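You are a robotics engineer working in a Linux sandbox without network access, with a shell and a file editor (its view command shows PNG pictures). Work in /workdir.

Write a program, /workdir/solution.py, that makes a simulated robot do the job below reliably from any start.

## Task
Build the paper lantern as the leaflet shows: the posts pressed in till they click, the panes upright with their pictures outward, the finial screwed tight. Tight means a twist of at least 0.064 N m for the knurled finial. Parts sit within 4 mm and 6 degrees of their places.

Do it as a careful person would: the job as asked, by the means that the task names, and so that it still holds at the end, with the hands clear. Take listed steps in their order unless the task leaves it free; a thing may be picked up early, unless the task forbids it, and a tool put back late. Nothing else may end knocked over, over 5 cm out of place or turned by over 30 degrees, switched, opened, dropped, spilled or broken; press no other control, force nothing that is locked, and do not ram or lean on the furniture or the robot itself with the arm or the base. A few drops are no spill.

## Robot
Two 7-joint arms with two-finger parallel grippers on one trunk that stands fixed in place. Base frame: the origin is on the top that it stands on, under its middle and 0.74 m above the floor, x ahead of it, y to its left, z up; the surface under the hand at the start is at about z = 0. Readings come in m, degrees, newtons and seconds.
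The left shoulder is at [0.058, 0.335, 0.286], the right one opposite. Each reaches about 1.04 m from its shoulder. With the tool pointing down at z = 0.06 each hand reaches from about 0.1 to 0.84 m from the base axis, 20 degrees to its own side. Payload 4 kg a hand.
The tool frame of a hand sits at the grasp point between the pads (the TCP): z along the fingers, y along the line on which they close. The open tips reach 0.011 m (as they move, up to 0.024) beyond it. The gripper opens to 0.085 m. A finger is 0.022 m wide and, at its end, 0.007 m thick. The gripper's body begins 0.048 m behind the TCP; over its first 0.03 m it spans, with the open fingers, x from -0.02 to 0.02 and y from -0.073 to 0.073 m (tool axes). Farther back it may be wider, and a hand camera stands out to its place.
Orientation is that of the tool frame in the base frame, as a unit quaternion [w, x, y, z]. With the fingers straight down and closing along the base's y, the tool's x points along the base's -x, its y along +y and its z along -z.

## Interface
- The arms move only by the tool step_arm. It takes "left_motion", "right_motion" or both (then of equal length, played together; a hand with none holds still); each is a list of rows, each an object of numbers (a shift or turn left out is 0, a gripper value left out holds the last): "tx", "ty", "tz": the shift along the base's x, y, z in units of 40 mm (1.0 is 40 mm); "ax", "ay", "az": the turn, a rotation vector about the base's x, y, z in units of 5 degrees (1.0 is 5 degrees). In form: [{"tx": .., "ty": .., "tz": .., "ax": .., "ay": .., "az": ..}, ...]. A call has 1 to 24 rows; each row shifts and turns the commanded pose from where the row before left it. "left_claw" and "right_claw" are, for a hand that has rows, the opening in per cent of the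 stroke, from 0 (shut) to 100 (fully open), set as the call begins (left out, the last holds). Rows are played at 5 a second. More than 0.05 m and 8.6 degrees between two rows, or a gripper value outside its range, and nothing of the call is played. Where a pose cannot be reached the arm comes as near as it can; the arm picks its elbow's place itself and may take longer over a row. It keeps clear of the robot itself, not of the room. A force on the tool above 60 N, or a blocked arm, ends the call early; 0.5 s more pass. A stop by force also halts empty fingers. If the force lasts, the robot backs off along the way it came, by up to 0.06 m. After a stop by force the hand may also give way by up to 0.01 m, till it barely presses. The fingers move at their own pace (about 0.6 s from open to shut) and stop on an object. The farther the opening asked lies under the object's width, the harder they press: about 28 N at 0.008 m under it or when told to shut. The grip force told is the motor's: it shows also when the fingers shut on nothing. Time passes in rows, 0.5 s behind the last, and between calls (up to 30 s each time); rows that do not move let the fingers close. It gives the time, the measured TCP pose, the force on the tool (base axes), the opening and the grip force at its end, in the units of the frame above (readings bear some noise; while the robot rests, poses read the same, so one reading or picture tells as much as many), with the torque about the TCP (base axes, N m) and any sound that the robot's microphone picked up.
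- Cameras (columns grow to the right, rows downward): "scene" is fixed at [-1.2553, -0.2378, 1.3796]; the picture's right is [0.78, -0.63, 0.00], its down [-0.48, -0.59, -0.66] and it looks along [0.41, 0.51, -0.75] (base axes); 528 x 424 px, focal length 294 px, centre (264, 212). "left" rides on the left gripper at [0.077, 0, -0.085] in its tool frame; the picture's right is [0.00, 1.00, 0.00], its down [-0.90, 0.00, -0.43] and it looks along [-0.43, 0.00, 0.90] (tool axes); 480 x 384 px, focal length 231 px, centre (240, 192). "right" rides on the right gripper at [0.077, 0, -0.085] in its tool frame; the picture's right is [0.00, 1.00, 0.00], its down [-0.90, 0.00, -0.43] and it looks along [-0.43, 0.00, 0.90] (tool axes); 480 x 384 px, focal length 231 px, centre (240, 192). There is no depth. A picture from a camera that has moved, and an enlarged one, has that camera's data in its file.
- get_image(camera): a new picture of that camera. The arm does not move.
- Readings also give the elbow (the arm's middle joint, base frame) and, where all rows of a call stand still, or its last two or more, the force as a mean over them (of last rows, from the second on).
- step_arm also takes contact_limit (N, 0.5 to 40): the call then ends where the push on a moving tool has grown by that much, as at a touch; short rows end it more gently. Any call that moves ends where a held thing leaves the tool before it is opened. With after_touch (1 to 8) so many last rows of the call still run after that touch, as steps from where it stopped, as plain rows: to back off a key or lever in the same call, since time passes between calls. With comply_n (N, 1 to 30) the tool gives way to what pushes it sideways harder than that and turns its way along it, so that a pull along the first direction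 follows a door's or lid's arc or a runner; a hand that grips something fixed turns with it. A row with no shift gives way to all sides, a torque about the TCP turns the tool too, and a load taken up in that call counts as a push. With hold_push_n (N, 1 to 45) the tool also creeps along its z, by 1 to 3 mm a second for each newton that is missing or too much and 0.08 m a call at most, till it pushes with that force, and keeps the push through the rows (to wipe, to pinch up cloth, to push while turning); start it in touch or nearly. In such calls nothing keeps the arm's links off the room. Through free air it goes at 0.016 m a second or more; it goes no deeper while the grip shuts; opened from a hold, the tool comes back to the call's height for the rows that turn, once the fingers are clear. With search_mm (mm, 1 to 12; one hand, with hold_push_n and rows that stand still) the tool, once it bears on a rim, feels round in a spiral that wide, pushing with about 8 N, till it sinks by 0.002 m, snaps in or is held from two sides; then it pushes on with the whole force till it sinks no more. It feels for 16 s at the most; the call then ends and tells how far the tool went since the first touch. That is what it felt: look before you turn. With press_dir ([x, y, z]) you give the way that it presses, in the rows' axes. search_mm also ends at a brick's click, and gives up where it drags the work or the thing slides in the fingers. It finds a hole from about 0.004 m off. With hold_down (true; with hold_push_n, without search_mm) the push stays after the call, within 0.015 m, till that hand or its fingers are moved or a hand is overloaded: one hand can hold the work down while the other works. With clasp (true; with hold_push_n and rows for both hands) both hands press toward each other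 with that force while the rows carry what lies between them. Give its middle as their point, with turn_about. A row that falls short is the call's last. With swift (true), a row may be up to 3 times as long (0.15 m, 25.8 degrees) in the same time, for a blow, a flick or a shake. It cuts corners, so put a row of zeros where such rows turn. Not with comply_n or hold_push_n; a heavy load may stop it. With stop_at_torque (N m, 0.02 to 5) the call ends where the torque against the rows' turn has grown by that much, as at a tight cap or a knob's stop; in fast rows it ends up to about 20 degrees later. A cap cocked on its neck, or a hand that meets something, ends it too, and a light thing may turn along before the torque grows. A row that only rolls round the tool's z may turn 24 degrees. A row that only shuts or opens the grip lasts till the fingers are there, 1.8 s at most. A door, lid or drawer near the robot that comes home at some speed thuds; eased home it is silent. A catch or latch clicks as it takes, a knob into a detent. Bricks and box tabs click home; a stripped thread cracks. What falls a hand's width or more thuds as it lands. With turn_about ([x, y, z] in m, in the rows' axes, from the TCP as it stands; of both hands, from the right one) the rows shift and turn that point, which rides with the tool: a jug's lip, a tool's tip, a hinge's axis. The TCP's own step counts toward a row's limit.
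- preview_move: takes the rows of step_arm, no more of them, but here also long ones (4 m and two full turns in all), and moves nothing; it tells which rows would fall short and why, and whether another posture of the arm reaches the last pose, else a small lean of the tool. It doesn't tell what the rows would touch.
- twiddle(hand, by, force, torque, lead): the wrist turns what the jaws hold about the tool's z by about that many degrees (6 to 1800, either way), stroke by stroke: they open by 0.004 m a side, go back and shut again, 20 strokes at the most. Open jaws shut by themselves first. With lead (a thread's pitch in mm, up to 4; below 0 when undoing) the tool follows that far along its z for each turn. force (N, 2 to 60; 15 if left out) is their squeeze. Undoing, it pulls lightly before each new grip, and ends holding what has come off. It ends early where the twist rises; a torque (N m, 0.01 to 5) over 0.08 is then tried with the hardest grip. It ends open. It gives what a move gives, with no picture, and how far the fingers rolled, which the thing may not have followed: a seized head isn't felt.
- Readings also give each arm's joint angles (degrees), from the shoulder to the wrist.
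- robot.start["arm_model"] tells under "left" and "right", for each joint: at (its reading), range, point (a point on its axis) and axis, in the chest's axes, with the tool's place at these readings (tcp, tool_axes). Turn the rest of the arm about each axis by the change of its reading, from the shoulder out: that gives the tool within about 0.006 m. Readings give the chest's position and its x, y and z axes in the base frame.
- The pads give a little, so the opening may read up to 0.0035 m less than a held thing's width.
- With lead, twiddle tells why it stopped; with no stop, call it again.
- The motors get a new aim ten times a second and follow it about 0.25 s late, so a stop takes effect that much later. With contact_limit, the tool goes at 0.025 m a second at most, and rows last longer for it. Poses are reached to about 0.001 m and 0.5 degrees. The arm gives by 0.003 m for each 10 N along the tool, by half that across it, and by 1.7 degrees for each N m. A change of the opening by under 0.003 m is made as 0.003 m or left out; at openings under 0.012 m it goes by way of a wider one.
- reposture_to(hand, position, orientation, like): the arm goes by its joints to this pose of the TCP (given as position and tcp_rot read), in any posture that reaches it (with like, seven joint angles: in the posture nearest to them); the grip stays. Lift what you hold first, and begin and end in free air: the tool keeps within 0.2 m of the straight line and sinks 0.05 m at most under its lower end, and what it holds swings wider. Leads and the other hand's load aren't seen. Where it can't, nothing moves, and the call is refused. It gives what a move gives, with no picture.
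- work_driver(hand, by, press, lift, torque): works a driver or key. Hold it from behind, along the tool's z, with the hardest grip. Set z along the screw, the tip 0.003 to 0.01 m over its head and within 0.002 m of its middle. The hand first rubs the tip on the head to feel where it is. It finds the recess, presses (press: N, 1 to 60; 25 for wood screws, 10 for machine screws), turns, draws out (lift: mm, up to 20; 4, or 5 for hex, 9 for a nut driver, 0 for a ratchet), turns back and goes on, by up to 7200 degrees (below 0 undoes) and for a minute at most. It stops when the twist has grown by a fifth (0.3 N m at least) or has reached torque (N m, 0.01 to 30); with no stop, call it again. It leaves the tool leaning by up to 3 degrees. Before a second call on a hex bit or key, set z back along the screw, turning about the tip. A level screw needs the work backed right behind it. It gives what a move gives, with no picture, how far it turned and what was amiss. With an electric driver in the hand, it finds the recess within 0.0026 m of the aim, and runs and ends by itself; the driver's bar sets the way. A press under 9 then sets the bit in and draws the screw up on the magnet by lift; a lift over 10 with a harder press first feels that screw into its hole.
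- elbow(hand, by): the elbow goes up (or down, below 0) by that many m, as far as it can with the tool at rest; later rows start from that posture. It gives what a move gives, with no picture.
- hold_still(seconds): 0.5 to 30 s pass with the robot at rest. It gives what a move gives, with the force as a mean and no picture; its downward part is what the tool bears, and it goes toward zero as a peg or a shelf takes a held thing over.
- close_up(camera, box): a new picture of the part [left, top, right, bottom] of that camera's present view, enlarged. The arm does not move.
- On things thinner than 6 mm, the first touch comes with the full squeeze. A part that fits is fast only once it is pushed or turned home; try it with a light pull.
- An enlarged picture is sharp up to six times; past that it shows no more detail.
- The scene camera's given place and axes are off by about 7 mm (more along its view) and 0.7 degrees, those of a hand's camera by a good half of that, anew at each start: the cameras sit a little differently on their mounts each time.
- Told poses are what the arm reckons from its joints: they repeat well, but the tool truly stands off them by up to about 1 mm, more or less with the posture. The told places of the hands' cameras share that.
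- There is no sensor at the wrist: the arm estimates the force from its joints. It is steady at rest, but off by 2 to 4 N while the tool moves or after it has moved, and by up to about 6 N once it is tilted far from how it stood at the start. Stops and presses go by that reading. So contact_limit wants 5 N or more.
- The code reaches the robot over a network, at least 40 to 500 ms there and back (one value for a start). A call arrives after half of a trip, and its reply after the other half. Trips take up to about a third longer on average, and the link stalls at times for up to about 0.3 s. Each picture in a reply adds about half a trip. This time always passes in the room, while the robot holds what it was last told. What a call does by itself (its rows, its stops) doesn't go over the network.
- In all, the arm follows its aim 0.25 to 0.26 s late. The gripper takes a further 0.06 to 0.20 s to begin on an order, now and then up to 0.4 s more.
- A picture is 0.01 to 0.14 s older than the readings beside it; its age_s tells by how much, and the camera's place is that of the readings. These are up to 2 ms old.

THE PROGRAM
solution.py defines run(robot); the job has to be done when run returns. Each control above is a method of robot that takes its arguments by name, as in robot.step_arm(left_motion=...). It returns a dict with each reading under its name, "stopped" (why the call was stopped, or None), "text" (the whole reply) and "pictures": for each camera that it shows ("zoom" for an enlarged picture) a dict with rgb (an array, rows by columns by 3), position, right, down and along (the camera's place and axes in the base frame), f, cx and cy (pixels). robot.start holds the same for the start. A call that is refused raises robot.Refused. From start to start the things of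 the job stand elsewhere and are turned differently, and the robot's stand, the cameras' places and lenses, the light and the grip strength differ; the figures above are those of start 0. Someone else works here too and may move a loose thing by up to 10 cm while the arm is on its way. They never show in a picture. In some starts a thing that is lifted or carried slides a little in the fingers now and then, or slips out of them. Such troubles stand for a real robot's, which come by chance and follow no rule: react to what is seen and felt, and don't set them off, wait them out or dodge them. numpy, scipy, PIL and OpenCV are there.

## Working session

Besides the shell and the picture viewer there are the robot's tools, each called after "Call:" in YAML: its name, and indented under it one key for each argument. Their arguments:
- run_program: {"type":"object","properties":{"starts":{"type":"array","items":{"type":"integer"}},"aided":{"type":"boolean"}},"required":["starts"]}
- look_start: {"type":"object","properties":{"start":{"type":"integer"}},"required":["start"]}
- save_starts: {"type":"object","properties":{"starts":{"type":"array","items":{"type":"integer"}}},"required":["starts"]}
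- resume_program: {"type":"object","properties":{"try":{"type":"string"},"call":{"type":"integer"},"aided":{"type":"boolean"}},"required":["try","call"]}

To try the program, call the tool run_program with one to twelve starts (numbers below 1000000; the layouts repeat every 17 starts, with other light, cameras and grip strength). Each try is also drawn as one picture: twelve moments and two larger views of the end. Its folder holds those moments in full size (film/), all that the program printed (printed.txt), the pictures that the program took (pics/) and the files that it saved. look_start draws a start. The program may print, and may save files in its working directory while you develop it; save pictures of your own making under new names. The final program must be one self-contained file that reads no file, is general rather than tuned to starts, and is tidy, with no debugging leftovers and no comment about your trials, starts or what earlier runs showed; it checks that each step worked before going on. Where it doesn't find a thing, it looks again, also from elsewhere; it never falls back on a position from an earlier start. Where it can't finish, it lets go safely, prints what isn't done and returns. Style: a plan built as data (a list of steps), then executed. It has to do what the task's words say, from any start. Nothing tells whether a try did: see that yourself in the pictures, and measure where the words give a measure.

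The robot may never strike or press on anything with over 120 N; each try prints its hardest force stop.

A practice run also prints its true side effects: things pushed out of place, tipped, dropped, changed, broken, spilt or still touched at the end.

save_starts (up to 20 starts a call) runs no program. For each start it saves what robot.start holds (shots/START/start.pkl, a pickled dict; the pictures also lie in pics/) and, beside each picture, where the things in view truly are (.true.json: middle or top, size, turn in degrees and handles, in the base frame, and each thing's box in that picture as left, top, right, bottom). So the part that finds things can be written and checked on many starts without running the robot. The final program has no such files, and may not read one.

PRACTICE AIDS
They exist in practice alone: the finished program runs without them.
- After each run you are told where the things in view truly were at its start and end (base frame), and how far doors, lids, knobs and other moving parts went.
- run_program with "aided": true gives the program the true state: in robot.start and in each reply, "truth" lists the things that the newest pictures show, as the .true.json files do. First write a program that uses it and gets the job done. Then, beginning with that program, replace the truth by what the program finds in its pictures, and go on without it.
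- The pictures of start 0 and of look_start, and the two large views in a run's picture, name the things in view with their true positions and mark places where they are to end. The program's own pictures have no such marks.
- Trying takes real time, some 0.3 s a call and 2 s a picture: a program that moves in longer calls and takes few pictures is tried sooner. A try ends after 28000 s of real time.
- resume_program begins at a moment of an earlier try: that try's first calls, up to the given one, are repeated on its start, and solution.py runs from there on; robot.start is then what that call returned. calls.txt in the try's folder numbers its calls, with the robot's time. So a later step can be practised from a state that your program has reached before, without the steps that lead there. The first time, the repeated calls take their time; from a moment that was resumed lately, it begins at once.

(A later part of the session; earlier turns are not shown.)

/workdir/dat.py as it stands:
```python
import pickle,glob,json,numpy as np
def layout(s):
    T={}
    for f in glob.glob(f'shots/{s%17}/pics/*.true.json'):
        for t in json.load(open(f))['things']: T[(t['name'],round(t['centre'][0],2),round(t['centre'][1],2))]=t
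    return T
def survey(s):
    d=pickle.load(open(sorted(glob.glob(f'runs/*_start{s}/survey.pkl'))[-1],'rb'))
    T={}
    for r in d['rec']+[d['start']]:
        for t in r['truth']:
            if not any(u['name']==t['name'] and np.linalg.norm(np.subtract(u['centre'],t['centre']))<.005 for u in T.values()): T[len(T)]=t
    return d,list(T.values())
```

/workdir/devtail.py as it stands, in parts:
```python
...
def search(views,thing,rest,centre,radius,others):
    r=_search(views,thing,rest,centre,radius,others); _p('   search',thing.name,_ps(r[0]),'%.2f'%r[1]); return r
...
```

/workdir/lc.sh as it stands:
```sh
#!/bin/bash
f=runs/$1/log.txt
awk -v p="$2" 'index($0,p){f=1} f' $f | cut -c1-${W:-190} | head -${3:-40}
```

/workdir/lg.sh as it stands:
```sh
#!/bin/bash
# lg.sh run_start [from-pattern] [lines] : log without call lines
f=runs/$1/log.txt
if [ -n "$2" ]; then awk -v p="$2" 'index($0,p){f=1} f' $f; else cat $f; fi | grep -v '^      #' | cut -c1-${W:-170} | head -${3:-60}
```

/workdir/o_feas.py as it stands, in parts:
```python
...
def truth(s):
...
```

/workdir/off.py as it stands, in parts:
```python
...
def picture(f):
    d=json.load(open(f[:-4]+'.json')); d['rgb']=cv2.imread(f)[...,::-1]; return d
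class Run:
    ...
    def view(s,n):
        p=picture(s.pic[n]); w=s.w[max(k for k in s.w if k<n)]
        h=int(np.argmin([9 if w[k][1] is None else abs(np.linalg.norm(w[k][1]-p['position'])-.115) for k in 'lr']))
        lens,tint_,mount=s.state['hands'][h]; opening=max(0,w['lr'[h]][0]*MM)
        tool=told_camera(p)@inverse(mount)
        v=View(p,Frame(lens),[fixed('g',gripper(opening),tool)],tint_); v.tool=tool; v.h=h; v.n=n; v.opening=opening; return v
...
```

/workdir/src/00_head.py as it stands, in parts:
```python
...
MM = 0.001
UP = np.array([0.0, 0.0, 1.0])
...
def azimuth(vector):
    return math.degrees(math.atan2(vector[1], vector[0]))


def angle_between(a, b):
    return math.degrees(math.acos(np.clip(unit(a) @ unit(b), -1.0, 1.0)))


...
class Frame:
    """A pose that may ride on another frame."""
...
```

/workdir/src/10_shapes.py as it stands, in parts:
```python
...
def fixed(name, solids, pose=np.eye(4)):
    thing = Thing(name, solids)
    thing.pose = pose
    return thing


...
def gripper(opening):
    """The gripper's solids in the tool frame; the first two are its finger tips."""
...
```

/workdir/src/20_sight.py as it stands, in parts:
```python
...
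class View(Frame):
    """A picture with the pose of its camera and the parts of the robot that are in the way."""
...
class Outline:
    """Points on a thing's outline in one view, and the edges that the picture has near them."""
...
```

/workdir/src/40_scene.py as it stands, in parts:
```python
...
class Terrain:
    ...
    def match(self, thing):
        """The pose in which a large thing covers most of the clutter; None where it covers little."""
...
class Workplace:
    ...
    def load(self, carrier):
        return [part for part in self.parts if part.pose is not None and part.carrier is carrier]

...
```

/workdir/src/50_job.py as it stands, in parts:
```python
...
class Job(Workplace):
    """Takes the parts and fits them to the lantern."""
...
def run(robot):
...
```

```bash
cd /workdir && W=250 ./lc.sh 023_start165 'STEP finding the posts' 16; echo; W=200 ./lg.sh 023_start165 'STEP' 12
```

```text
STEP finding the posts t97 call 51
      #53 t105.1 step r n24  P[322.2, -298.2, 326.3] F[-1.4, -0.8, 1.6] w85.2/0 J-93,16,-114,108,14,78,18 
      #54 t109.6 step r n19  P[369.8, -571.4, 422.0] F[1.6, -1.8, 0.3] w85.2/0 J-77,18,-59,73,17,97,-68 
      #56 t111.0 step l n3 {'left_claw': 100.0} P[299.8, 519.4, 420.0] F[1.7, -1.7, -1.4] w85.2/0 J-37,-2,0,88,2,93,-53 
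      #59 t114.6 step l n11 {'left_claw': 100.0} P[299.5, 120.6, 420.2] F[0.9, -2.3, -0.5] w85.2/0 J6,12,-54,78,16,105,-148 
      #62 t118.1 step l n11  P[369.8, 570.9, 419.8] F[0.6, -4.3, 0.2] w85.2/0 J-46,11,-12,74,4,95,-56 
      #64 t119.6 step r n3 {'right_claw': 100.0} P[299.5, -520.5, 419.6] F[-1.0, -0.9, -0.8] w85.2/0 J-97,-1,-57,87,0,93,-50 
      #67 t123.1 step r n11 {'right_claw': 100.0} P[299.4, -119.8, 419.4] F[-0.2, -2.2, 0.9] w85.2/0 J-80,-39,-70,78,-26,111,-87 
      #70 t126.6 step r n11  P[369.9, -571.0, 419.1] F[0.6, -0.9, -0.5] w85.2/0 J-81,20,-68,73,21,98,-72 
      #71 t130.5 repo r n0 {'hand': 'right', 'position': [0.37, -0.57, 0.42], 'orientation': [-0.0123407149398269, -0.7069990853988242, 0.7069990853988243, -0.0123407149398269], 'like': [-36.267040499596995, 9.164720094185547, 0.0, 75.69275058614748,
   search post rack (303.3 377.7 0.0|y82.0 t0.0) 0.03
      #73 t134.9 step l n5 {'left_claw': 100.0} P[199.9, 520.0, 420.0] F[0.8, -2.0, -1.3] w85.2/0 J-54,-12,-1,96,1,94,-37 
      #76 t138.3 step l n11 {'left_claw': 100.0} P[200.0, 120.6, 420.0] F[0.1, -2.2, -0.6] w85.2/0 J-51,-31,-66,86,-17,109,-106 
      #79 t142.0 step l n13  P[370.8, 570.9, 420.2] F[-1.1, -3.6, -2.0] w85.2/0 J-51,11,-18,74,5,95,-57 
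      #81 t144.0 step r n5 {'right_claw': 100.0} P[199.5, -519.8, 420.3] F[-0.8, -1.6, 0.0] w85.2/0 J-43,-12,7,96,3,94,-40 
      #84 t147.4 step r n11 {'right_claw': 100.0} P[200.0, -119.9, 420.5] F[-1.0, -1.0, 0.9] w85.2/0 J-42,-17,-78,86,-7,104,-126 

STEP finding the parts t0 call 0
   fit001 t41 leaflet 0.28 (622.6 -309.9 0.0|y1.8 t0.0) | leafl[2.6,10.1,0,0,0,1.8] cpu0.1
   search base (295.8 106.1 0.0|y0.0 t0.0) 0.25
   search roof (401.0 -104.8 0.0|y3.9 t0.0) 0.08
   search pane rack (277.7 323.2 0.0|y175.8 t0.0) 0.59
   search post rack (-111.2 407.8 0.0|y0.0 t0.0) 0.04
   search tea light (170.0 154.0 0.0|y0.0 t0.0) 0.41
   search finial (334.0 324.0 0.0|y0.0 t0.0) 0.29
   search finial (470.9 125.6 11.6|y-159.4 t90.0) 0.42
STEP calibrating the left camera t41 call 23
   search base (295.8 97.6 0.0|y3.9 t0.0) 0.70
   fit002 t66 base 0.85 (298.2 102.2 -1.4|y0.4 t0.0) | base[2.4,4.6,-1.4,0,0,-3.5] cpu0.1
```

View /workdir/runs/023_start165/film.png

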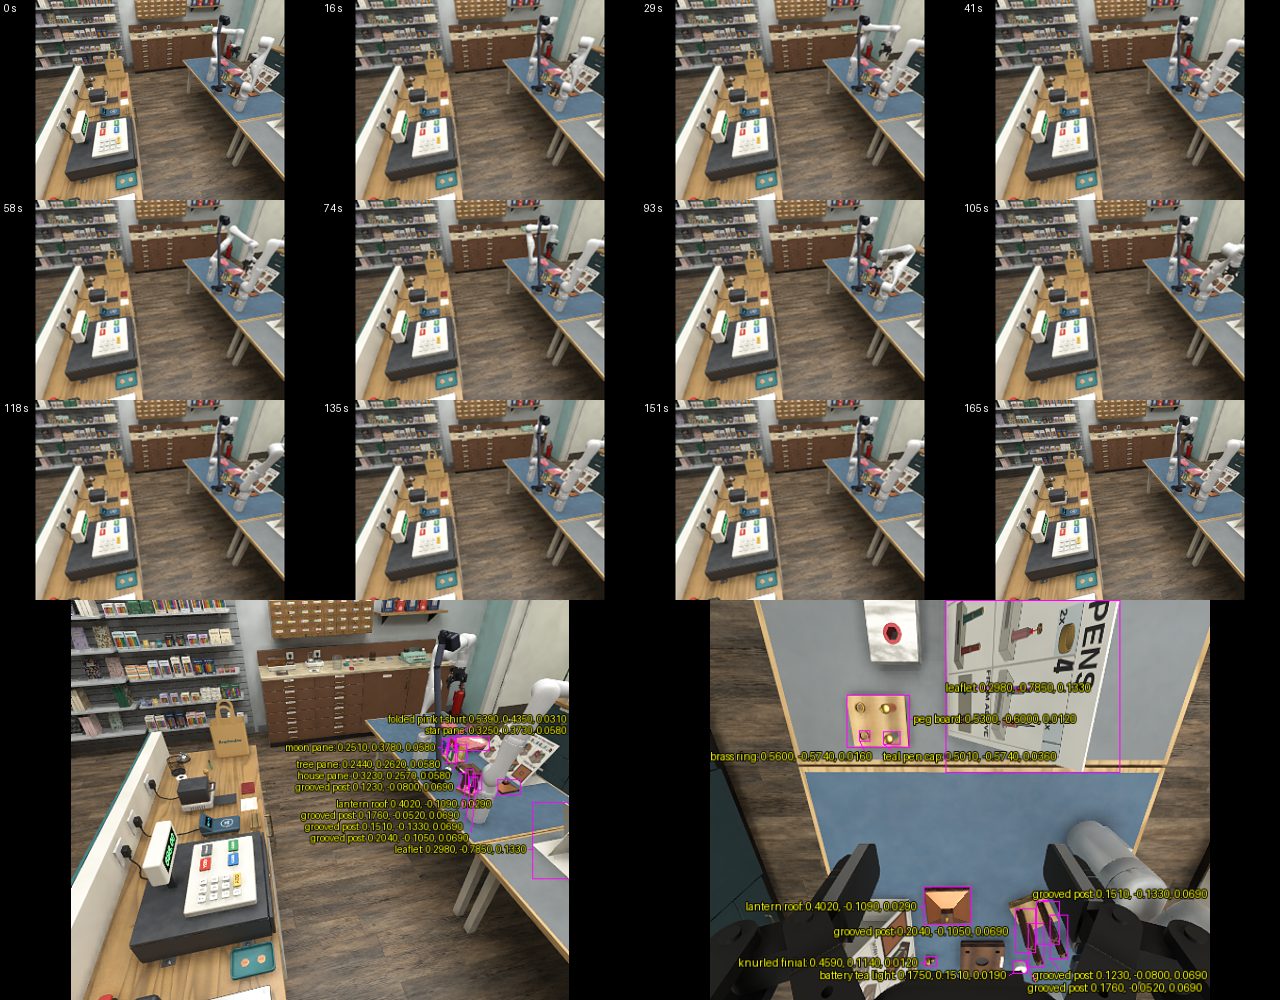

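```bash
cd /workdir && ls runs/023_start165/pics | head -20; cat tile.py; cat off.py; python3 - <<'EOF'
import cv2,glob,numpy as np
fs=sorted(glob.glob('/workdir/runs/023_start165/pics/*.png'))
fs=[f for f in fs if 'scene' not in f][:8]
print(fs)
EOF
```

```text
000_left.json
000_left.png
000_right.json
000_right.png
000_scene.json
000_scene.png
013_left.json
013_left.png
017_left.json
017_left.png
022_right.json
022_right.png
026_right.json
026_right.png
033_zoom.json
033_zoom.png
037_zoom.json
037_zoom.png
040_zoom.json
040_zoom.png
import cv2,numpy as np,sys
# tile.py run:fit[:view] ... -> my/a.png (3 tiles a row)
T=[]
for a in sys.argv[1:]:
    p=a.split(':'); im=cv2.imread('runs/%s/fits/%03d.jpg'%(p[0],int(p[1]))) if len(p)>1 else cv2.imread(a)
    if im.shape[0]!=384: im=cv2.resize(im,(480,384))
    ts=[im[:,i:i+480] for i in range(0,im.shape[1],480)]
    T+=[ts[int(p[2])]] if len(p)>2 else ts
n=3 if len(T)!=4 else 2
T+=[0*T[0]]*(-len(T)%n if len(T)>n else 0)
cv2.imwrite('my/a.png',np.vstack([np.hstack(T[i:i+n]) for i in range(0,len(T),n)]))
# offline access to the pictures of runs
from dv import *
import json,os,re
def picture(f):
    d=json.load(open(f[:-4]+'.json')); d['rgb']=cv2.imread(f)[...,::-1]; return d
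class Run:
    def __init__(s,name):
        s.dir='runs/'+name; s.name=name
        s.state=pickle.load(open(sorted(glob.glob(s.dir+'/state_*.pkl'))[-1],'rb'))
        s.truth=pickle.load(open(s.dir+'/truth.pkl','rb'))
        ns=[int(l.split()[0]) for l in open(s.dir+'/calls.txt') if 'get_image' in l or 'close_up' in l]
        fs=sorted((f for f in glob.glob(s.dir+'/pics/*.png') if not os.path.basename(f).startswith('000')),key=lambda f:int(os.path.basename(f).split('_')[0]))
        s.pic=dict(zip(ns,fs)); s.w={}; w={'l':(85.,None),'r':(85.,None)}
        for l in open(s.dir+'/log.txt'):
            m=re.match(r'\s+#(\d+) t\S+ \w+ (\w) .* P(\[.*?\]) .* w([-\d.]+) J',l)
            if m: w=dict(w); w[m[2]]=(float(m[4]),np.array(eval(m[3]))*MM); s.w[int(m[1])]=w
    def view(s,n):
        p=picture(s.pic[n]); w=s.w[max(k for k in s.w if k<n)]
        h=int(np.argmin([9 if w[k][1] is None else abs(np.linalg.norm(w[k][1]-p['position'])-.115) for k in 'lr']))
        lens,tint_,mount=s.state['hands'][h]; opening=max(0,w['lr'[h]][0]*MM)
        tool=told_camera(p)@inverse(mount)
        v=View(p,Frame(lens),[fixed('g',gripper(opening),tool)],tint_); v.tool=tool; v.h=h; v.n=n; v.opening=opening; return v
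    def at(s,name,n):
        T=s.truth.get(name,{}); k=[k for k in T if k<=n]
        return T[max(k)] if k else []
['/workdir/runs/023_start165/pics/000_left.png', '/workdir/runs/023_start165/pics/000_right.png', '/workdir/runs/023_start165/pics/013_left.png', '/workdir/runs/023_start165/pics/017_left.png', '/workdir/runs/023_start165/pics/022_right.png', '/workdir/runs/023_start165/pics/026_right.png', '/workdir/runs/023_start165/pics/033_zoom.png', '/workdir/runs/023_start165/pics/037_zoom.png']
```

```bash
cd /workdir && R=runs/023_start165; python3 tile.py $R/pics/013_left.png $R/pics/017_left.png $R/pics/022_right.png $R/pics/026_right.png $R/terrain.png; cat dv.py; cat o_sur.py | head -40
```

```text
# offline helpers
import glob,pickle,numpy as np,cv2,time
exec(''.join(open(f).read() for f in sorted(glob.glob('src/[0-2]*.py'))))
import dat
def tool(reply,h):
    w,x,y,z=reply[h+'_tcp_rot']; T=shift(*reply[h+'_position']); T[:3,:3]=Rotation.from_quat([x,y,z,w]).as_matrix(); return T
def parts(reply):
    out=[make_mast()]
    for h,s in(('left',1),('right',-1)):
        T=tool(reply,h); out.append(fixed('g',gripper(reply[h+'_grip_width']),T))
        e=np.array(reply[h+'_elbow']); w=apply(T,[0,0,-.3095]); sh=np.array([.06,s*.335,.286])
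        out.append(fixed('a',[limb(np.array([.06,s*.33,0]),sh,.05),limb(sh,e,.05),limb(e,w,.048),limb(w,apply(T,[0,0,-.17]),.046)]))
    return out
def draw(view,things,others=(),k=1,rot=False):
    im=cv2.resize(view.rgb[...,::-1].astype(np.uint8),None,fx=k,fy=k,interpolation=cv2.INTER_CUBIC)
    for t in things:
        if t.pose is None: continue
        o=Outline(view,t,[u for u in list(things)+list(others) if u is not t and u.pose is not None],3*MM)
        if not o.count: continue
        m,tr=o.match(.4*MM)
        for p,w in zip(o.pixels,tr):
            q=np.rint((p+.5)*k-.5).astype(int); cv2.circle(im,(int(q[0]),int(q[1])),0 if k==1 else 1,(0,255,0) if w>.2 else (255,0,255),-1)
    return cv2.rotate(im,cv2.ROTATE_180) if rot else im
def sheet(ims,cols,name='my/a.png'):
    ims=list(ims)
    while len(ims)%cols: ims.append(np.zeros_like(ims[0]))
    cv2.imwrite(name,np.vstack([np.hstack(ims[i:i+cols]) for i in range(0,len(ims),cols)]))
def ps(T):
    return '(%.1f %.1f %.1f | yaw %.1f tilt %.1f)'%(*(T[:3,3]*1000),azimuth(T[:3,0]),angle_between(T[:3,2],UP))
from dv import *
import sys
ims=[]
for s in map(int,sys.argv[1:]):
    d,T=dat.survey(s); T+=list(dat.layout(s).values()); tt={}; views=[]
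    for r in d['rec'][::-1]:
        v=View(r['pic'],Frame(np.eye(4)),parts(r['reply']),tt.get(r['hand'])); tt[r['hand']]=v.table_tint; views.append(v)
    known=[]; t0=time.time(); out=[]
    for th,name,rest in((make_base(),'lantern base',np.eye(4)),(make_leaflet(),'leaflet',np.eye(4)),(make_roof(),'lantern roof',np.eye(4)),(make_pane_rack(),'pane rack',np.eye(4)),(make_post_rack(),'post rack',np.eye(4)),(make_tea_light(),'battery tea light',np.eye(4)),(make_finial(),'knurled finial',shift(z=.012)@turn(y=90)@shift(z=-.012))):
        c,r=(known[0].middle,.4) if name=='leaflet' else (np.array([.3,0,0]),.56)
        th.pose,sc=search(views,th,rest,c,r,known)
        if name=='leaflet': su=fit(views,[th],[Unknown(th,(25,25,0,0,0,6))]+[Unknown(v,(2,2,2,.3,.3,.3)) for v in views],known,reach=.06,slack=.005); [setattr(v,'pose',told_camera(r['pic'])) for v,r in zip(views,d['rec'][::-1])]
        known.append(th)
        t=min([t for t in T if t['name']==name] or [dict(centre=[0,0,0],yaw=0)],key=lambda t:abs(t['centre'][1]+.05))
        e=np.linalg.norm(th.middle[:2]-t['centre'][:2])*1000
        ey=wrap(azimuth(th.pose[:3,2])-t['yaw']) if 'finial' in name else wrap(azimuth(th.pose[:3,0])-t['yaw']-90,th.period)
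        out.append('%s %.2f e%.0f/%.0f'%(name.split()[-1][:4],sc,e,ey))
    print(s,' | '.join(out),round(time.time()-t0,1),round(su[known[1]],2),flush=True)
```

View /workdir/my/a.png

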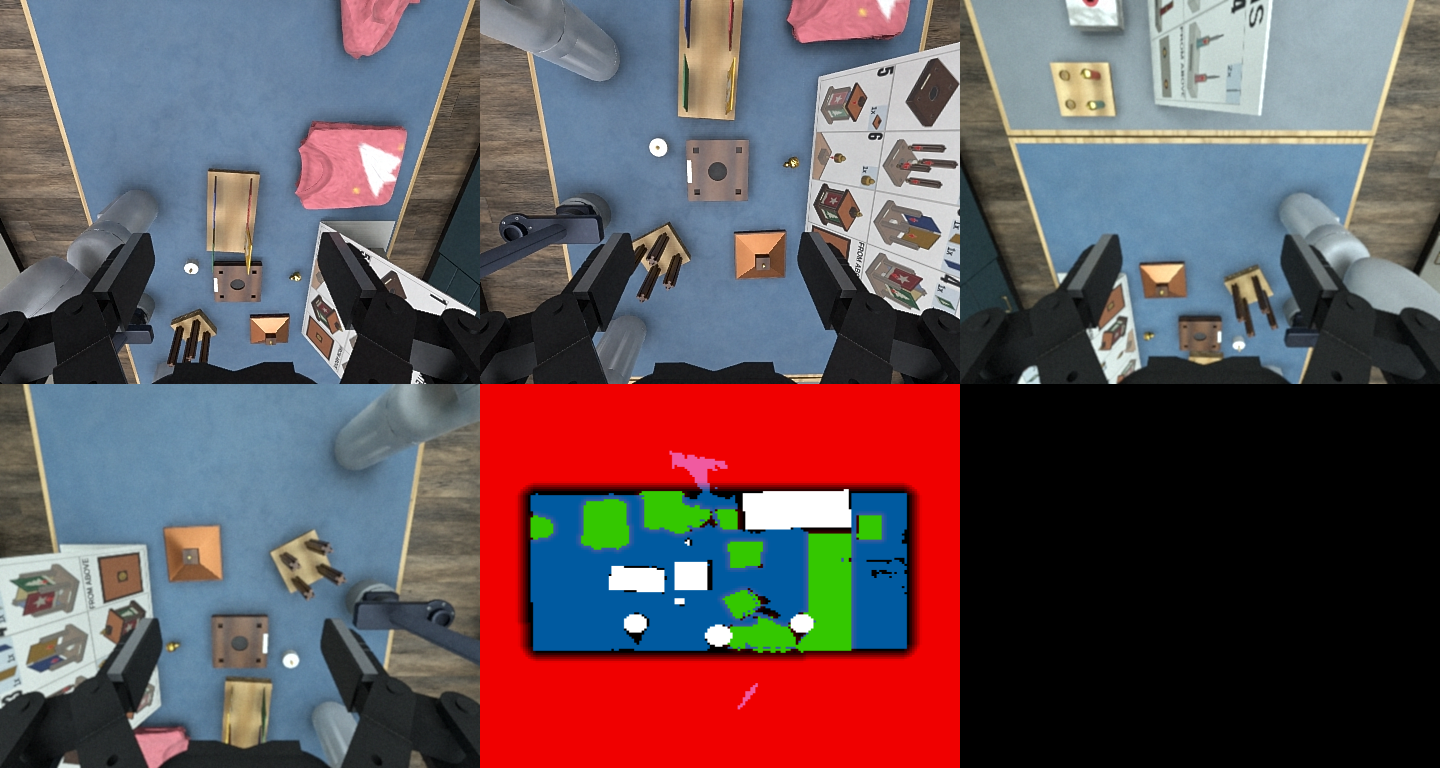

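```bash
cd /workdir && grep -h "fit001" runs/0{16,17,19,20,23}*/log.txt | awk '{print $4}' | sort | tr '\n' ' '; echo; for r in 156 157 163; do echo == $r; grep -n "DROP\|TROUBLE" runs/023_start$r/log.txt | head -4 | cut -c1-150; done; W=190 ./lg.sh 023_start157 'STEP pressing in post 4' 30
```

```text
0.28 0.36 0.49 0.49 0.50 0.54 0.55 0.58 0.61 0.63 0.65 0.65 0.65 0.66 0.68 0.69 0.70 0.72 0.72 0.73 0.74 0.75 0.76 0.76 0.76 0.78 0.79 0.79 0.80 0.80 0.82 0.83 0.88 0.88 0.90 0.91 
== 156
109:   DROP post (282.5 -56.6 53.6|y84.7 t0.2) share 0.56
112:   TROUBLE t166 the post has left the fingers
179:   TROUBLE t207 the post has left the fingers
256:   TROUBLE t346 no hand can take the post where it is
== 157
79:   TROUBLE t148 no hand can take the finial where it is
163:   TROUBLE t306 the post has left the fingers
181:   DROP post (299.6 -273.3 41.3|y6.9 t0.4) share 0.02
184:   TROUBLE t337 the post has left the fingers
== 163
192:   DROP post (254.1 -91.5 104.7|y80.0 t0.1) share 0.60
195:   TROUBLE t313 the post has left the fingers
229:   TROUBLE t392 no hand can take the post where it is
230:   TROUBLE t392 no hand can take the post where it is
STEP pressing in post 4 t397 call 202
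   fit051 t408 post rack 0.94 (273.8 -307.3 0.1|y7.1 t0.0) | post [0.6,0.3,0.1,0,0,0.4] cpu0.1
   fit052 t408  |  cpu0.0
   search post (273.1 -121.0 9.0|y-78.7 t90.0) 0.23
   search post (273.1 -121.0 9.0|y-78.7 t90.0) 0.14
   fit053 t428 post 0.36 (279.8 -121.2 9.0|y-78.3 t90.0) | post[7.2,-0.2,0,0,0,0.4] cpu0.1
   fit054 t434 post 0.00 (196.4 -211.6 100.0|y179.9 t154.3) | post[0,0,0,0,0,0] cpu0.0
   fit055 t434 post 0.00 (363.1 -202.2 144.9|y178.0 t88.4) | post[-0.1,-0.1,0,0,0,-0.1] cpu0.1
   fit056 t434 post 0.00 (182.4 -245.2 150.9|y-66.6 t91.3) | post[0,0,0,0,0,0] cpu0.0
   fit057 t434 post 0.16 (186.0 -194.3 149.8|y-83.1 t89.8) | post[1.0,-0.8,0.5,-0.2,1.0,1.6] cpu0.1
   fit058 t434 post 0.00 (206.9 -265.4 160.8|y-80.7 t173.6) | post[0,0,0,0,0,0] cpu0.0
   fit059 t434 post 0.00 (200.5 -203.6 94.9|y158.4 t147.7) | post[0,0,0,0,0,0] cpu0.0
   fit060 t434 post 0.00 (379.0 -126.1 70.8|y-104.4 t38.8) | post[0.1,-0.1,0,0,0.1,0] cpu0.1
   fit061 t434 post 0.00 (369.8 -262.1 140.6|y-66.5 t169.3) | post[0,0,0,0,0,0] cpu0.0
   search post (296.4 -239.4 9.0|y101.6 t90.0) 0.03
   search post (850.4 -172.5 9.0|y-160.8 t90.0) 0.24
   search post (768.2 -175.6 9.0|y-43.6 t90.0) 0.09
   fit062 t485 post 0.28 (769.6 -171.5 9.0|y-47.8 t90.0) | post[-1.7,1.1,0,0,0,-4.3] cpu0.1
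   fit063 t489 post 0.37 (773.0 -97.0 12.2|y32.9 t90.9) | post[-0.7,1.6,0.5,-0.8,-2.5,3.9] cpu0.1
   fit064 t489 post 0.26 (821.1 -120.6 17.0|y6.5 t92.3) | post[2.8,0.6,2.5,2.0,0.4,-0.5] cpu0.1
   fit065 t489 post 0.44 (750.8 -254.0 82.1|y-9.3 t129.7) | post[1.7,-1.5,3.0,1.9,-0.7,-2.0] cpu0.2
   fit066 t489 post 0.27 (848.3 -174.8 16.5|y129.3 t94.1) | post[0,1.5,1.4,0.6,-1.1,1.0] cpu0.1
   fit067 t489 post 0.38 (807.6 -273.6 27.7|y-92.5 t45.9) | post[4.4,-0.7,2.2,-0.4,0,2.2] cpu0.1
   fit068 t489 post 0.22 (784.9 -250.2 50.4|y-10.5 t112.8) | post[0.8,0.3,1.3,-1.6,3.5,2.9] cpu0.1
   fit069 t489 post 0.62 (727.1 -122.8 8.5|y74.2 t90.6) | post[-1.2,0.9,-2.9,0.6,0.8,-2.5] cpu0.1
   fit070 t489 post 0.21 (834.1 -241.8 8.6|y-167.9 t89.7) | post[-0.3,0.8,-1.5,-0.8,0.8,-1.3] cpu0.1
   TROUBLE t489 no hand can take the post where it is
   TROUBLE t489 no hand can take the post where it is
   TROUBLE t489 no hand can bring the post to its place
   TROUBLE t493 no hand can take the post where it is
```

```bash
cd /workdir && python3 tile.py 023_start157:53 023_start156:$(grep -B12 'no hand can take the post' runs/023_start156/log.txt | grep -o 'fit[0-9]*' | head -1 | tr -dc 0-9) ; W=150 ./lg.sh 023_start156 'STEP pressing in post 3' 36
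```

```text
STEP pressing in post 3 t318 call 224
   fit046 t332 post rack 0.98 (200.3 -261.8 0.1|y76.7 t0.0) | post [0.3,0.9,-0.1,0,0,0.3] cpu0.1
   fit047 t332  |  cpu0.0
   search post (258.3 -96.5 9.0|y-0.6 t90.0) 0.23
   search post (255.6 -97.1 9.0|y0.0 t90.0) 0.18
   fit048 t346 post 0.74 (259.2 -96.5 9.2|y-1.0 t90.0) | post[3.6,-0.3,0.2,0,0,-1.0] cpu0.1
   TROUBLE t346 no hand can take the post where it is
   TROUBLE t346 no hand can take the post where it is
   TROUBLE t346 no hand can bring the post to its place
   TROUBLE t349 no hand can take the post where it is
   TROUBLE t349 no hand can take the post where it is
   TROUBLE t349 no hand can bring the post to its place
   TROUBLE t349 no hand can take the post where it is
   TROUBLE t349 no hand can take the post where it is
   TROUBLE t349 no hand can bring the post to its place
   TROUBLE t349 no hand can take the post where it is
   TROUBLE t349 no hand can take the post where it is
   TROUBLE t349 no hand can bring the post to its place
   TROUBLE t349 no hand can take the post where it is
   TROUBLE t349 no hand can take the post where it is
   TROUBLE t349 no hand can bring the post to its place
STEP letting go t349 call 246
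END t354
```

View /workdir/my/a.png

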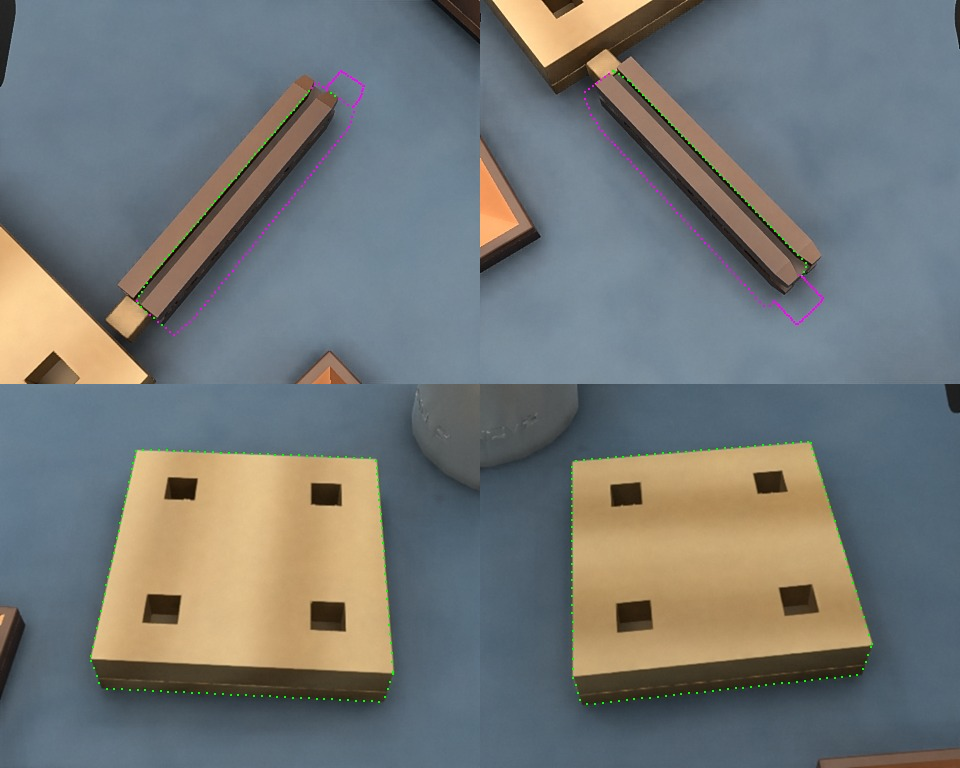

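```bash
cd /workdir && cat > o_slips.py <<'EOF'
import glob,re,pickle,sys
for f in sorted(glob.glob('runs/0*/log.txt')):
    if int(f[5:8])<int(sys.argv[1]): continue
    L=open(f).read().split('\n')
    for i,l in enumerate(L):
        if 'has left the fingers' in l and not any('DROP' in x for x in L[i-4:i]):
            calls=[x for x in L[:i] if x.lstrip().startswith('#') and ' step ' in x]
            g=max(k for k,x in enumerate(calls) if re.search(r"_claw': (0.0|3\d\.\d|8\d\.\d)\} ",x) and ' n4 ' in x)
            def tp(x): return float(re.search(r' t([\d.]+)',x)[1]),[round(v) for v in eval(re.search(r'P(\[.*?\])',x)[1])]
            h=calls[g].split()[3]; own=[x for x in calls[g:] if x.split()[3]==h]
            print(f[5:-8],l.split('the ')[1][:10],'grasp',tp(calls[g]),'lost +%.1fs'%(tp(calls[-1])[0]-tp(calls[g])[0]),'call',len(own)-1,tp(calls[-1])[1],re.search(r' n\d+',calls[-1])[0],(re.search(r'in row \d+',calls[-1]) or [''])[0])
EOF
python3 o_slips.py 8; W=150 ./lg.sh 023_start163 'DROP' 40 | grep -v "0.0[0-9] ("
```

```text
015_start121 finial has grasp (171.4, [360, 570, 31]) lost +1.5s call 1 [361, 570, 61]  n4 in row 4
016_start120 post has l grasp (353.8, [344, 55, 138]) lost +50.7s call 4 [345, 54, 281]  n13 in row 13
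016_start121 post has l grasp (270.7, [197, -260, 135]) lost +1.3s call 1 [196, -259, 164]  n4 in row 4
016_start134 post has l grasp (291.2, [314, -391, 135]) lost +1.5s call 1 [313, -391, 165]  n4 in row 4
017_start140 post has l grasp (361.2, [252, -340, 134]) lost +9.6s call 3 [263, -45, 170]  n24 in row 23
019_start149 post has l grasp (356.9, [181, -99, 135]) lost +19.7s call 7 [206, 55, 161]  n4 in row 4
020_start139 roof has l grasp (617.1, [365, -213, 57]) lost +3.8s call 2 [329, -95, 222]  n9 in row 6
020_start139 finial has grasp (702.9, [381, 529, 26]) lost +3.3s call 2 [355, 363, 115]  n13 in row 4
020_start143 post has l grasp (235.2, [298, -315, 133]) lost +7.8s call 3 [352, 45, 171]  n4 in row 3
020_start144 finial has grasp (152.3, [520, -377, 26]) lost +1.6s call 1 [520, -377, 56]  n5 in row 5
020_start157 moon pane  grasp (574.8, [176, 286, 105]) lost +10.5s call 3 [295, 50, 269]  n7 
023_start156 post has l grasp (202.5, [166, -279, 134]) lost +4.1s call 2 [282, -76, 294]  n17 in row 10
023_start157 post has l grasp (296.5, [306, -333, 134]) lost +9.8s call 3 [347, -45, 236]  n24 in row 12
   DROP post (254.1 -91.5 104.7|y80.0 t0.1) share 0.60
   TROUBLE t313 the post has left the fingers
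   fit044 t327 post rack 0.97 (269.5 -178.2 -0.7|y69.9 t0.0) | post [-0.5,1.0,-0.7,0,0,0] cpu0.1
   fit045 t327  |  cpu0.0
   search post (229.0 -60.8 9.0|y113.3 t90.0) 0.06
   search post (-276.2 109.8 9.0|y-70.9 t90.0) 0.26
   search post (475.6 -307.7 9.0|y89.9 t90.0) 0.24
   search post (472.9 -326.6 9.0|y89.9 t90.0) 0.22
   fit046 t383 post 0.51 (472.3 -322.2 9.1|y90.7 t90.0) | post[-1.3,4.5,0.1,0,0,0.8] cpu0.1
   fit047 t392 post 0.17 (456.2 -300.5 70.1|y0.9 t111.9) | post[5.8,-0.4,1.0,-1.0,-3.9,1.3] cpu0.1
   fit048 t392 post 0.16 (454.6 -299.2 71.1|y-2.6 t113.0) | post[5.1,0.7,-0.9,0.3,-1.2,-0.7] cpu0.1
   fit049 t392 post 0.14 (449.5 -296.4 69.7|y-13.3 t112.1) | post[3.3,2.3,-0.8,-0.4,-0.9,-3.8] cpu0.1
   fit050 t392 post 0.15 (452.0 -296.6 71.0|y-14.8 t112.6) | post[4.5,2.2,-0.9,1.2,0,-1.5] cpu0.1
   fit051 t392 post 0.20 (446.5 -290.5 80.8|y-14.4 t119.6) | post[2.1,1.4,4.1,-5.0,-2.6,-5.3] cpu0.1
   fit052 t392 post 0.21 (462.7 -290.8 81.4|y-173.5 t127.7) | post[4.3,4.4,2.1,-3.1,2.2,3.6] cpu0.1
   fit053 t392 post 0.40 (469.4 -189.6 2.8|y89.0 t52.6) | post[4.5,3.2,2.1,-3.4,-1.0,2.0] cpu0.1
   fit054 t392 post 0.27 (471.3 -190.9 3.2|y32.4 t55.9) | post[5.0,-1.3,-1.6,-7.0,-2.1,-1.4] cpu0.1
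   TROUBLE t392 no hand can take the post where it is
   TROUBLE t392 no hand can take the post where it is
   TROUBLE t392 no hand can bring the post to its place
   TROUBLE t397 no hand can take the post where it is
   TROUBLE t397 no hand can take the post where it is
   TROUBLE t397 no hand can bring the post to its place
   TROUBLE t397 no hand can take the post where it is
   TROUBLE t397 no hand can take the post where it is
   TROUBLE t397 no hand can bring the post to its place
   TROUBLE t397 no hand can take the post where it is
   TROUBLE t397 no hand can take the post where it is
   TROUBLE t397 no hand can bring the post to its place
STEP letting go t397 call 228
END t401
```

```bash
cd /workdir && python3 - <<'EOF'
import pickle
for r,name in(('023_start163','grooved post'),('023_start161','house pane'),('020_start139','knurled finial')):
    T=pickle.load(open('runs/%s/truth.pkl'%r,'rb'))[name]
    for t in T[max(T)]: print(r,max(T),t)
EOF
W=150 ./lg.sh 023_start161 'DROP house' 22 | grep -v "0.0[0-9] ("; W=150 ./lg.sh 023_start162 'DROP' 22 | grep -v "0.0[0-9] ("
```

```text
023_start163 230 {'name': 'grooved post', 'centre': [0.24, -0.058, 0.035], 'size': [0.018, 0.018, 0.118], 'yaw': -148.0, 'tilt': 90, 'foot_top_z': [0.026, 0.044]}
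023_start163 230 {'name': 'grooved post', 'centre': [0.255, 0.045, 0.073], 'size': [0.018, 0.018, 0.118], 'yaw': -91.0, 'tilt': 0, 'foot_top_z': [0.014, 0.132]}
023_start163 230 {'name': 'grooved post', 'centre': [0.345, -0.045, 0.073], 'size': [0.018, 0.018, 0.118], 'yaw': -90.0, 'tilt': 0, 'foot_top_z': [0.014, 0.132]}
023_start163 230 {'name': 'grooved post', 'centre': [0.345, 0.045, 0.073], 'size': [0.018, 0.018, 0.118], 'yaw': -90.0, 'tilt': 0, 'foot_top_z': [0.014, 0.132]}
023_start161 621 {'name': 'house pane', 'centre': [0.296, 0.286, 0.023], 'size': [0.079, 0.002, 0.104], 'yaw': -107.0, 'tilt': 90, 'foot_top_z': [0.022, 0.024]}
020_start139 2052 {'name': 'knurled finial', 'centre': [0.391, 0.462, 0.01], 'size': [0.024, 0.024, 0.032], 'yaw': 138.0, 'tilt': 121, 'foot_top_z': [-0.009, 0.028]}
   DROP house pane (325.0 265.1 166.8|y-33.9 t0.0) share 0.25
   TROUBLE t575 the house pane has left the fingers
   fit080 t580 pane rack 0.75 (303.0 351.9 0.3|y162.4 t0.0) | pane [0.3,0.8,0.1,0,0,0.1] cpu0.1
   search house pane (435.2 184.2 1.2|y89.9 t90.0) 0.00
   search house pane (431.0 192.1 1.2|y89.9 t90.0) 0.01
   search house pane (414.4 181.3 1.2|y78.1 t90.0) 0.00
   search house pane (431.0 192.1 1.2|y89.9 t90.0) 0.00
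   TROUBLE t654 the house pane is nowhere to be seen
   fit082 t665 pane rack 0.80 (302.8 352.0 0.4|y162.3 t0.0) | pane [-0.1,0.1,0,0,0,-0.1] cpu0.0
   fit083 t668 house pane 0.10 (323.0 284.2 6.4|y162.2 t2.6) moon pane 0.88  tree pane 0.83  star pane 0.93  | house[-0.1,0.4,0,0.1,2.6,-0.1] moon [0.
   search house pane (433.9 185.1 1.2|y89.9 t90.0) 0.00
   search house pane (436.9 192.1 1.2|y89.9 t90.0) 0.00
   search house pane (414.9 180.7 1.2|y82.0 t90.0) 0.00
   search house pane (434.0 192.1 1.2|y89.9 t90.0) 0.01
   TROUBLE t740 the house pane is nowhere to be seen
   fit084 t750 pane rack 0.81 (302.8 352.0 0.4|y162.3 t0.0) | pane [-0.1,0,0,0,0,0] cpu0.0
   fit085 t753 house pane 0.11 (322.9 284.3 6.4|y162.1 t2.7) moon pane 0.85  tree pane 0.87  star pane 0.96  | house[-0.1,0.4,0,0.1,2.7,-0.2] moon [0.
   search house pane (433.7 185.2 1.2|y89.9 t90.0) 0.00
   search house pane (434.0 192.1 1.2|y89.9 t90.0) 0.01
   search house pane (414.9 180.7 1.2|y82.0 t90.0) 0.00
   search house pane (428.0 189.1 1.2|y89.9 t90.0) 0.01
   DROP post (253.8 -55.1 168.5|y90.3 t0.1) share 0.93
   TROUBLE t229 the post has left the fingers
   fit040 t229 post 0.37 (257.5 -54.5 17.6|y-0.3 t3.5) base 0.83  post 0.78  post 0.82  | base[2.3,-1.1,-0.2,-0.1,0,0] View[1.6,-0.6,1.0,0.1,-0.1,-0.1
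   search base (299.2 -99.7 0.0|y0.0 t0.0) 0.69
   fit042 t258 base 0.79 (299.6 -101.0 -0.1|y0.2 t0.0) | base[0.4,-1.3,-0.1,0,0,0.2] cpu0.1
   fit043 t264 post 0.36 (256.8 -58.4 13.4|y-1.5 t2.6) base 0.69  post 0.91  post 0.85  | base[-0.6,0.6,0.2,-0.1,0,0.2] View[-0.9,0.2,0.6,-0.1,0.1,0] 
   TROUBLE t264 the post does not sit in its place
   fit044 t270 post rack 0.97 (240.4 -305.6 0.0|y26.5 t0.0) | post [-0.1,1.5,0,0,0,-0.4] cpu0.1
   fit045 t270 post 0.85 (253.9 -265.3 10.4|y26.6 t0.3) | post[0,0,0.4,0.3,-0.1,0.1] cpu0.1
   grasp post right pick (260.0 -262.9 133.6|y26.7 t165.1) strain 0.00 place (261.2 -56.1 137.0|y0.2 t165.0) strain 0.00 cpu1.0
   fit046 t274 post 0.90 (254.4 -265.8 10.6|y26.1 t0.7) | post[-0.3,-0.4,0.2,-0.2,-0.6,-0.5] cpu0.0
   home_in [-0.2  0.5 -0.6] -> [-0.2  0.5 -0.6] ang 0.21
   fit047 t278 post 0.91 (254.3 -265.7 11.1|y26.2 t0.9) | post[-0.2,0.1,0.5,0,-0.2,0.2] cpu0.0
   fit048 t283 base 0.86 (300.3 -100.3 -0.1|y0.3 t0.0) post 0.41  post 0.77  | base[0.7,0.7,0,0,0,0.1] cpu0.1
   meas049 t296 post 0.85 (255.7 -56.6 56.4|y0.4 t0.6) 0.81/0.76/0.85/0.61/0.55 inhand [-0.0, -0.6, -0.9] [0.6, -0.4, -0.1] base (300.0 -100.1 0.4|y0.
   meas050 t300 post 0.84 (253.8 -56.0 39.3|y0.5 t0.2) 0.84/0.71/0.67/0.67/0.65 inhand [0.5, -1.8, 1.3] [0.6, -0.7, -0.4] base (299.9 -98.8 0.3|y0.3 t
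   home_in [ 0.2 -1.4 -2.7] -> [-0.2 -2.2 -2.5] ang 1.13
   TROUBLE t327 the post does not find its socket
   fit051 t330 base 0.87 (300.6 -100.1 0.3|y0.4 t0.2) post 0.52  post 0.76  | base[0.7,-1.3,0,0,0,0] cpu0.1
   meas052 t338 post 0.86 (258.1 -57.8 43.8|y0.1 t2.6) 0.86/0.67/0.85/0.61/0.65 inhand [3.9, 0.6, -3.1] [-0.5, 1.5, 0.1] base (300.0 -100.1 0.6|y0.4 t
   home_in [-0.9 -1.2 -4.4] -> [ 1.1 -0.   1.6] ang 0.61
```

```bash
cd /workdir && sed -i 's/w(\[-\\d.\]+) J/w([-\\d.]+)\\S* J/' off.py && python3 - <<'EOF'
from off import *
import subprocess
r=Run('023_start163'); ns=sorted(r.pic); print([n for n in ns if n>165])
d=[int(l.split()[0][1:]) for l in open('runs/023_start163/log.txt') if '#' in l[:8] and 't31' in l]; print(d)
a=[r.pic[n] for n in ns if n>d[-1]][2:4]
r=Run('023_start161'); ns=sorted(r.pic)
d=[int(l.split()[0][1:]) for l in open('runs/023_start161/log.txt') if '#' in l[:8] and ' t57' in l]
a+=[r.pic[n] for n in ns if n>d[-1]][1:3]
subprocess.run(['python3','tile.py',*a,'023_start162:43'])
EOF
```

```text
[174, 177, 189, 192, 195, 198, 203, 206, 211, 214, 219, 223, 227]
[181, 182, 183, 185, 186]
```

View /workdir/my/a.png

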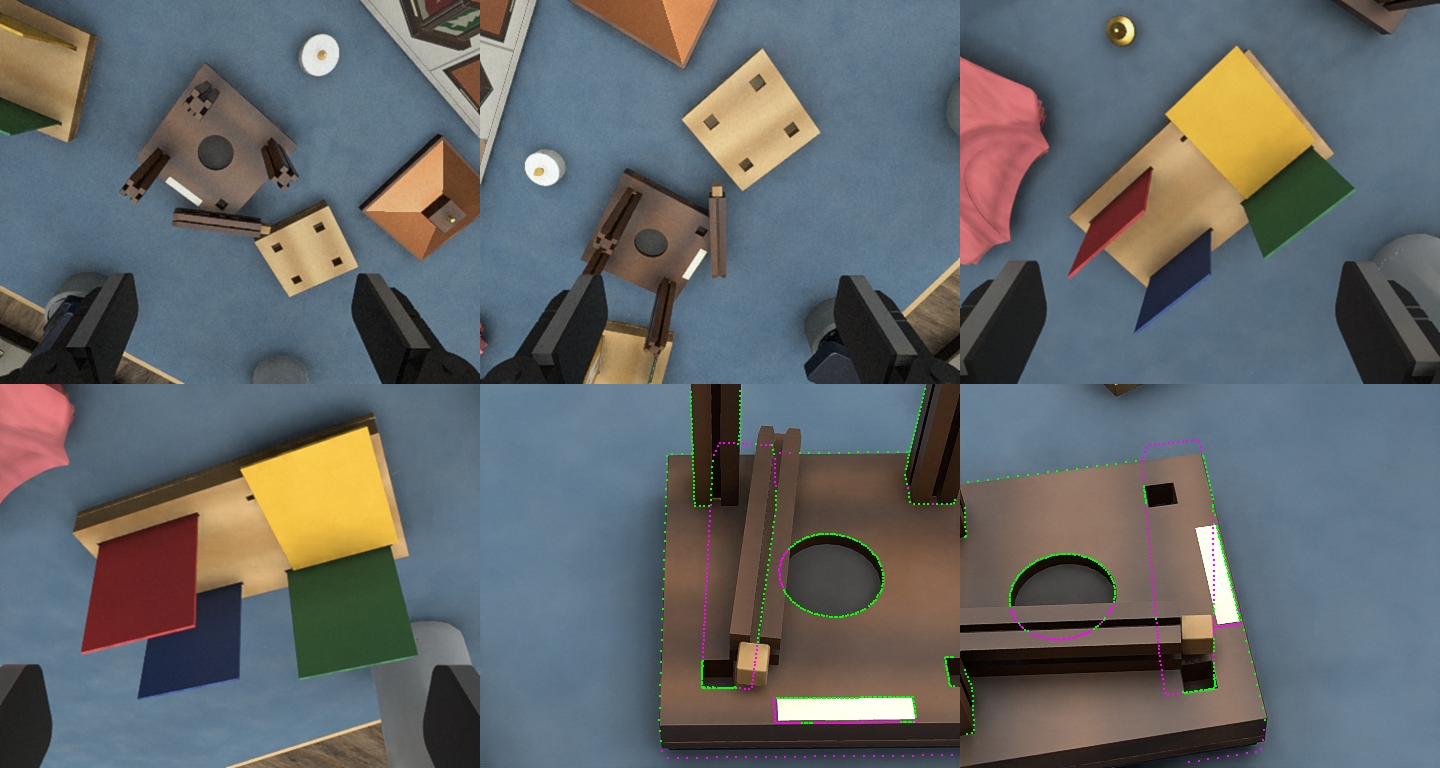

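```bash
cd /workdir && cat > o_lost.py <<'EOF'
# offline cases of dropped parts
import glob,pickle,numpy as np,cv2,time,sys,re,os,json
exec(''.join(open(f).read() for f in sorted(glob.glob('src/*.py'))))
import off
class Fake:
    class Refused(Exception): pass
    def __init__(s,start): s.start=start
def job_at(name,step):
    job=Job(Fake(pickle.load(open('shots/800/start.pkl','rb'))))
    st=pickle.load(open('runs/%s/state_%02d.pkl'%(name,step),'rb'))
    things=[job.base,job.leaflet,job.post_rack,job.pane_rack,*job.parts]; by={t.name:t for t in things[:4]}
    for i,t in enumerate(things):
        t.pose,c=st['things'][i]; t.carrier=by.get(c)
    return job
def views_of(name,ns):
    r=off.Run(name); out=[]
    for n in ns:
        v=r.view(n); out.append(View(off.picture(r.pic[n]),Frame(v.lens.pose),[fixed('g',gripper(v.opening),v.tool)],v.table_tint))
    return out,r
def sheet(views,thing,others,name='my/a.png'):
    ims=[]
    for v in views:
        im=v.rgb[...,::-1].astype(np.uint8).copy(); o=Outline(v,thing,others,3*MM)
        if o.count:
            for p,w in zip(o.pixels,o.match(.4*MM)[1]):
                x,y=np.rint(p).astype(int); im[y:y+2,x:x+2]=(0,255,0) if w>.2 else (255,0,255)
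        ims.append(im)
    return ims
def ps(T): return '(%.1f %.1f %.1f|az%.1f t%.1f)'%(*(T[:3,3]*1000),azimuth(T[:3,2]),angle_between(T[:3,2],UP))
if __name__=='__main__':
    for name in('023_start156','023_start157','023_start161','023_start162','023_start163'):
        r=off.Run(name); L=open(r.dir+'/log.txt').read().split('\n')
        print(name,[(l.split()[1:5],l.split()[-1]) for l in L if l.startswith('STEP')][-2:],[(n,os.path.basename(f)[4]) for n,f in r.pic.items()][-26:] if name!='023_start161' else [(n,os.path.basename(f)[4]) for n,f in r.pic.items() if 380<n<450])
    for name,ns,pts in(('023_start157',[215],[]),):
        pass
EOF
python3 o_lost.py | cut -c1-600
```

```text
023_start156 [(['pressing', 'in', 'post', '3'], '224'), (['letting', 'go', 't349', 'call'], '246')] [(82, 'z'), (85, 'z'), (88, 'z'), (92, 'z'), (105, 'z'), (108, 'z'), (149, 'z'), (152, 'z'), (161, 'z'), (164, 'z'), (170, 'z'), (173, 'z'), (178, 'z'), (181, 'z'), (185, 'z'), (201, 'z'), (205, 'z'), (210, 'z'), (214, 'z'), (218, 'z'), (230, 'z'), (233, 'z'), (236, 'z'), (239, 'z'), (242, 'z'), (245, 'z')]
023_start157 [(['pressing', 'in', 'post', '4'], '202'), (['letting', 'go', 't493', 'call'], '255')] [(146, 'z'), (148, 'z'), (149, 'z'), (159, 'z'), (162, 'z'), (171, 'z'), (174, 'z'), (177, 'z'), (180, 'z'), (185, 'z'), (189, 'z'), (192, 'z'), (207, 'z'), (210, 'z'), (213, 'z'), (216, 'z'), (219, 'z'), (222, 'z'), (225, 'z'), (232, 'l'), (235, 'l'), (240, 'r'), (243, 'r'), (248, 'z'), (251, 'z'), (254, 'z')]
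023_start161 [(['sliding', 'in', 'the', 'house'], '347'), (['letting', 'go', 't907', 'call'], '621')] [(381, 'l'), (384, 'l'), (389, 'r'), (392, 'r'), (397, 'l'), (400, 'l'), (405, 'r'), (408, 'r'), (413, 'l'), (416, 'l'), (421, 'r'), (424, 'r'), (429, 'z'), (432, 'z'), (435, 'z'), (438, 'z'), (441, 'z'), (446, 'l'), (449, 'l')]
023_start162 [(['pressing', 'in', 'post', '3'], '147'), (['letting', 'go', 't407', 'call'], '266')] [(163, 'z'), (168, 'z'), (171, 'z'), (174, 'z'), (177, 'z'), (180, 'z'), (184, 'z'), (187, 'z'), (190, 'z'), (193, 'z'), (196, 'z'), (199, 'z'), (202, 'z'), (207, 'z'), (212, 'z'), (215, 'z'), (218, 'z'), (219, 'z'), (231, 'z'), (235, 'z'), (236, 'z'), (249, 'z'), (253, 'z'), (254, 'z'), (257, 'z'), (258, 'z')]
023_start163 [(['pressing', 'in', 'post', '4'], '168'), (['letting', 'go', 't397', 'call'], '228')] [(93, 'z'), (96, 'z'), (100, 'z'), (113, 'z'), (116, 'z'), (121, 'z'), (125, 'z'), (134, 'z'), (147, 'z'), (150, 'z'), (155, 'z'), (159, 'z'), (162, 'z'), (174, 'z'), (177, 'z'), (189, 'z'), (192, 'z'), (195, 'z'), (198, 'z'), (203, 'l'), (206, 'l'), (211, 'r'), (214, 'r'), (219, 'z'), (223, 'z'), (227, 'z')]
```

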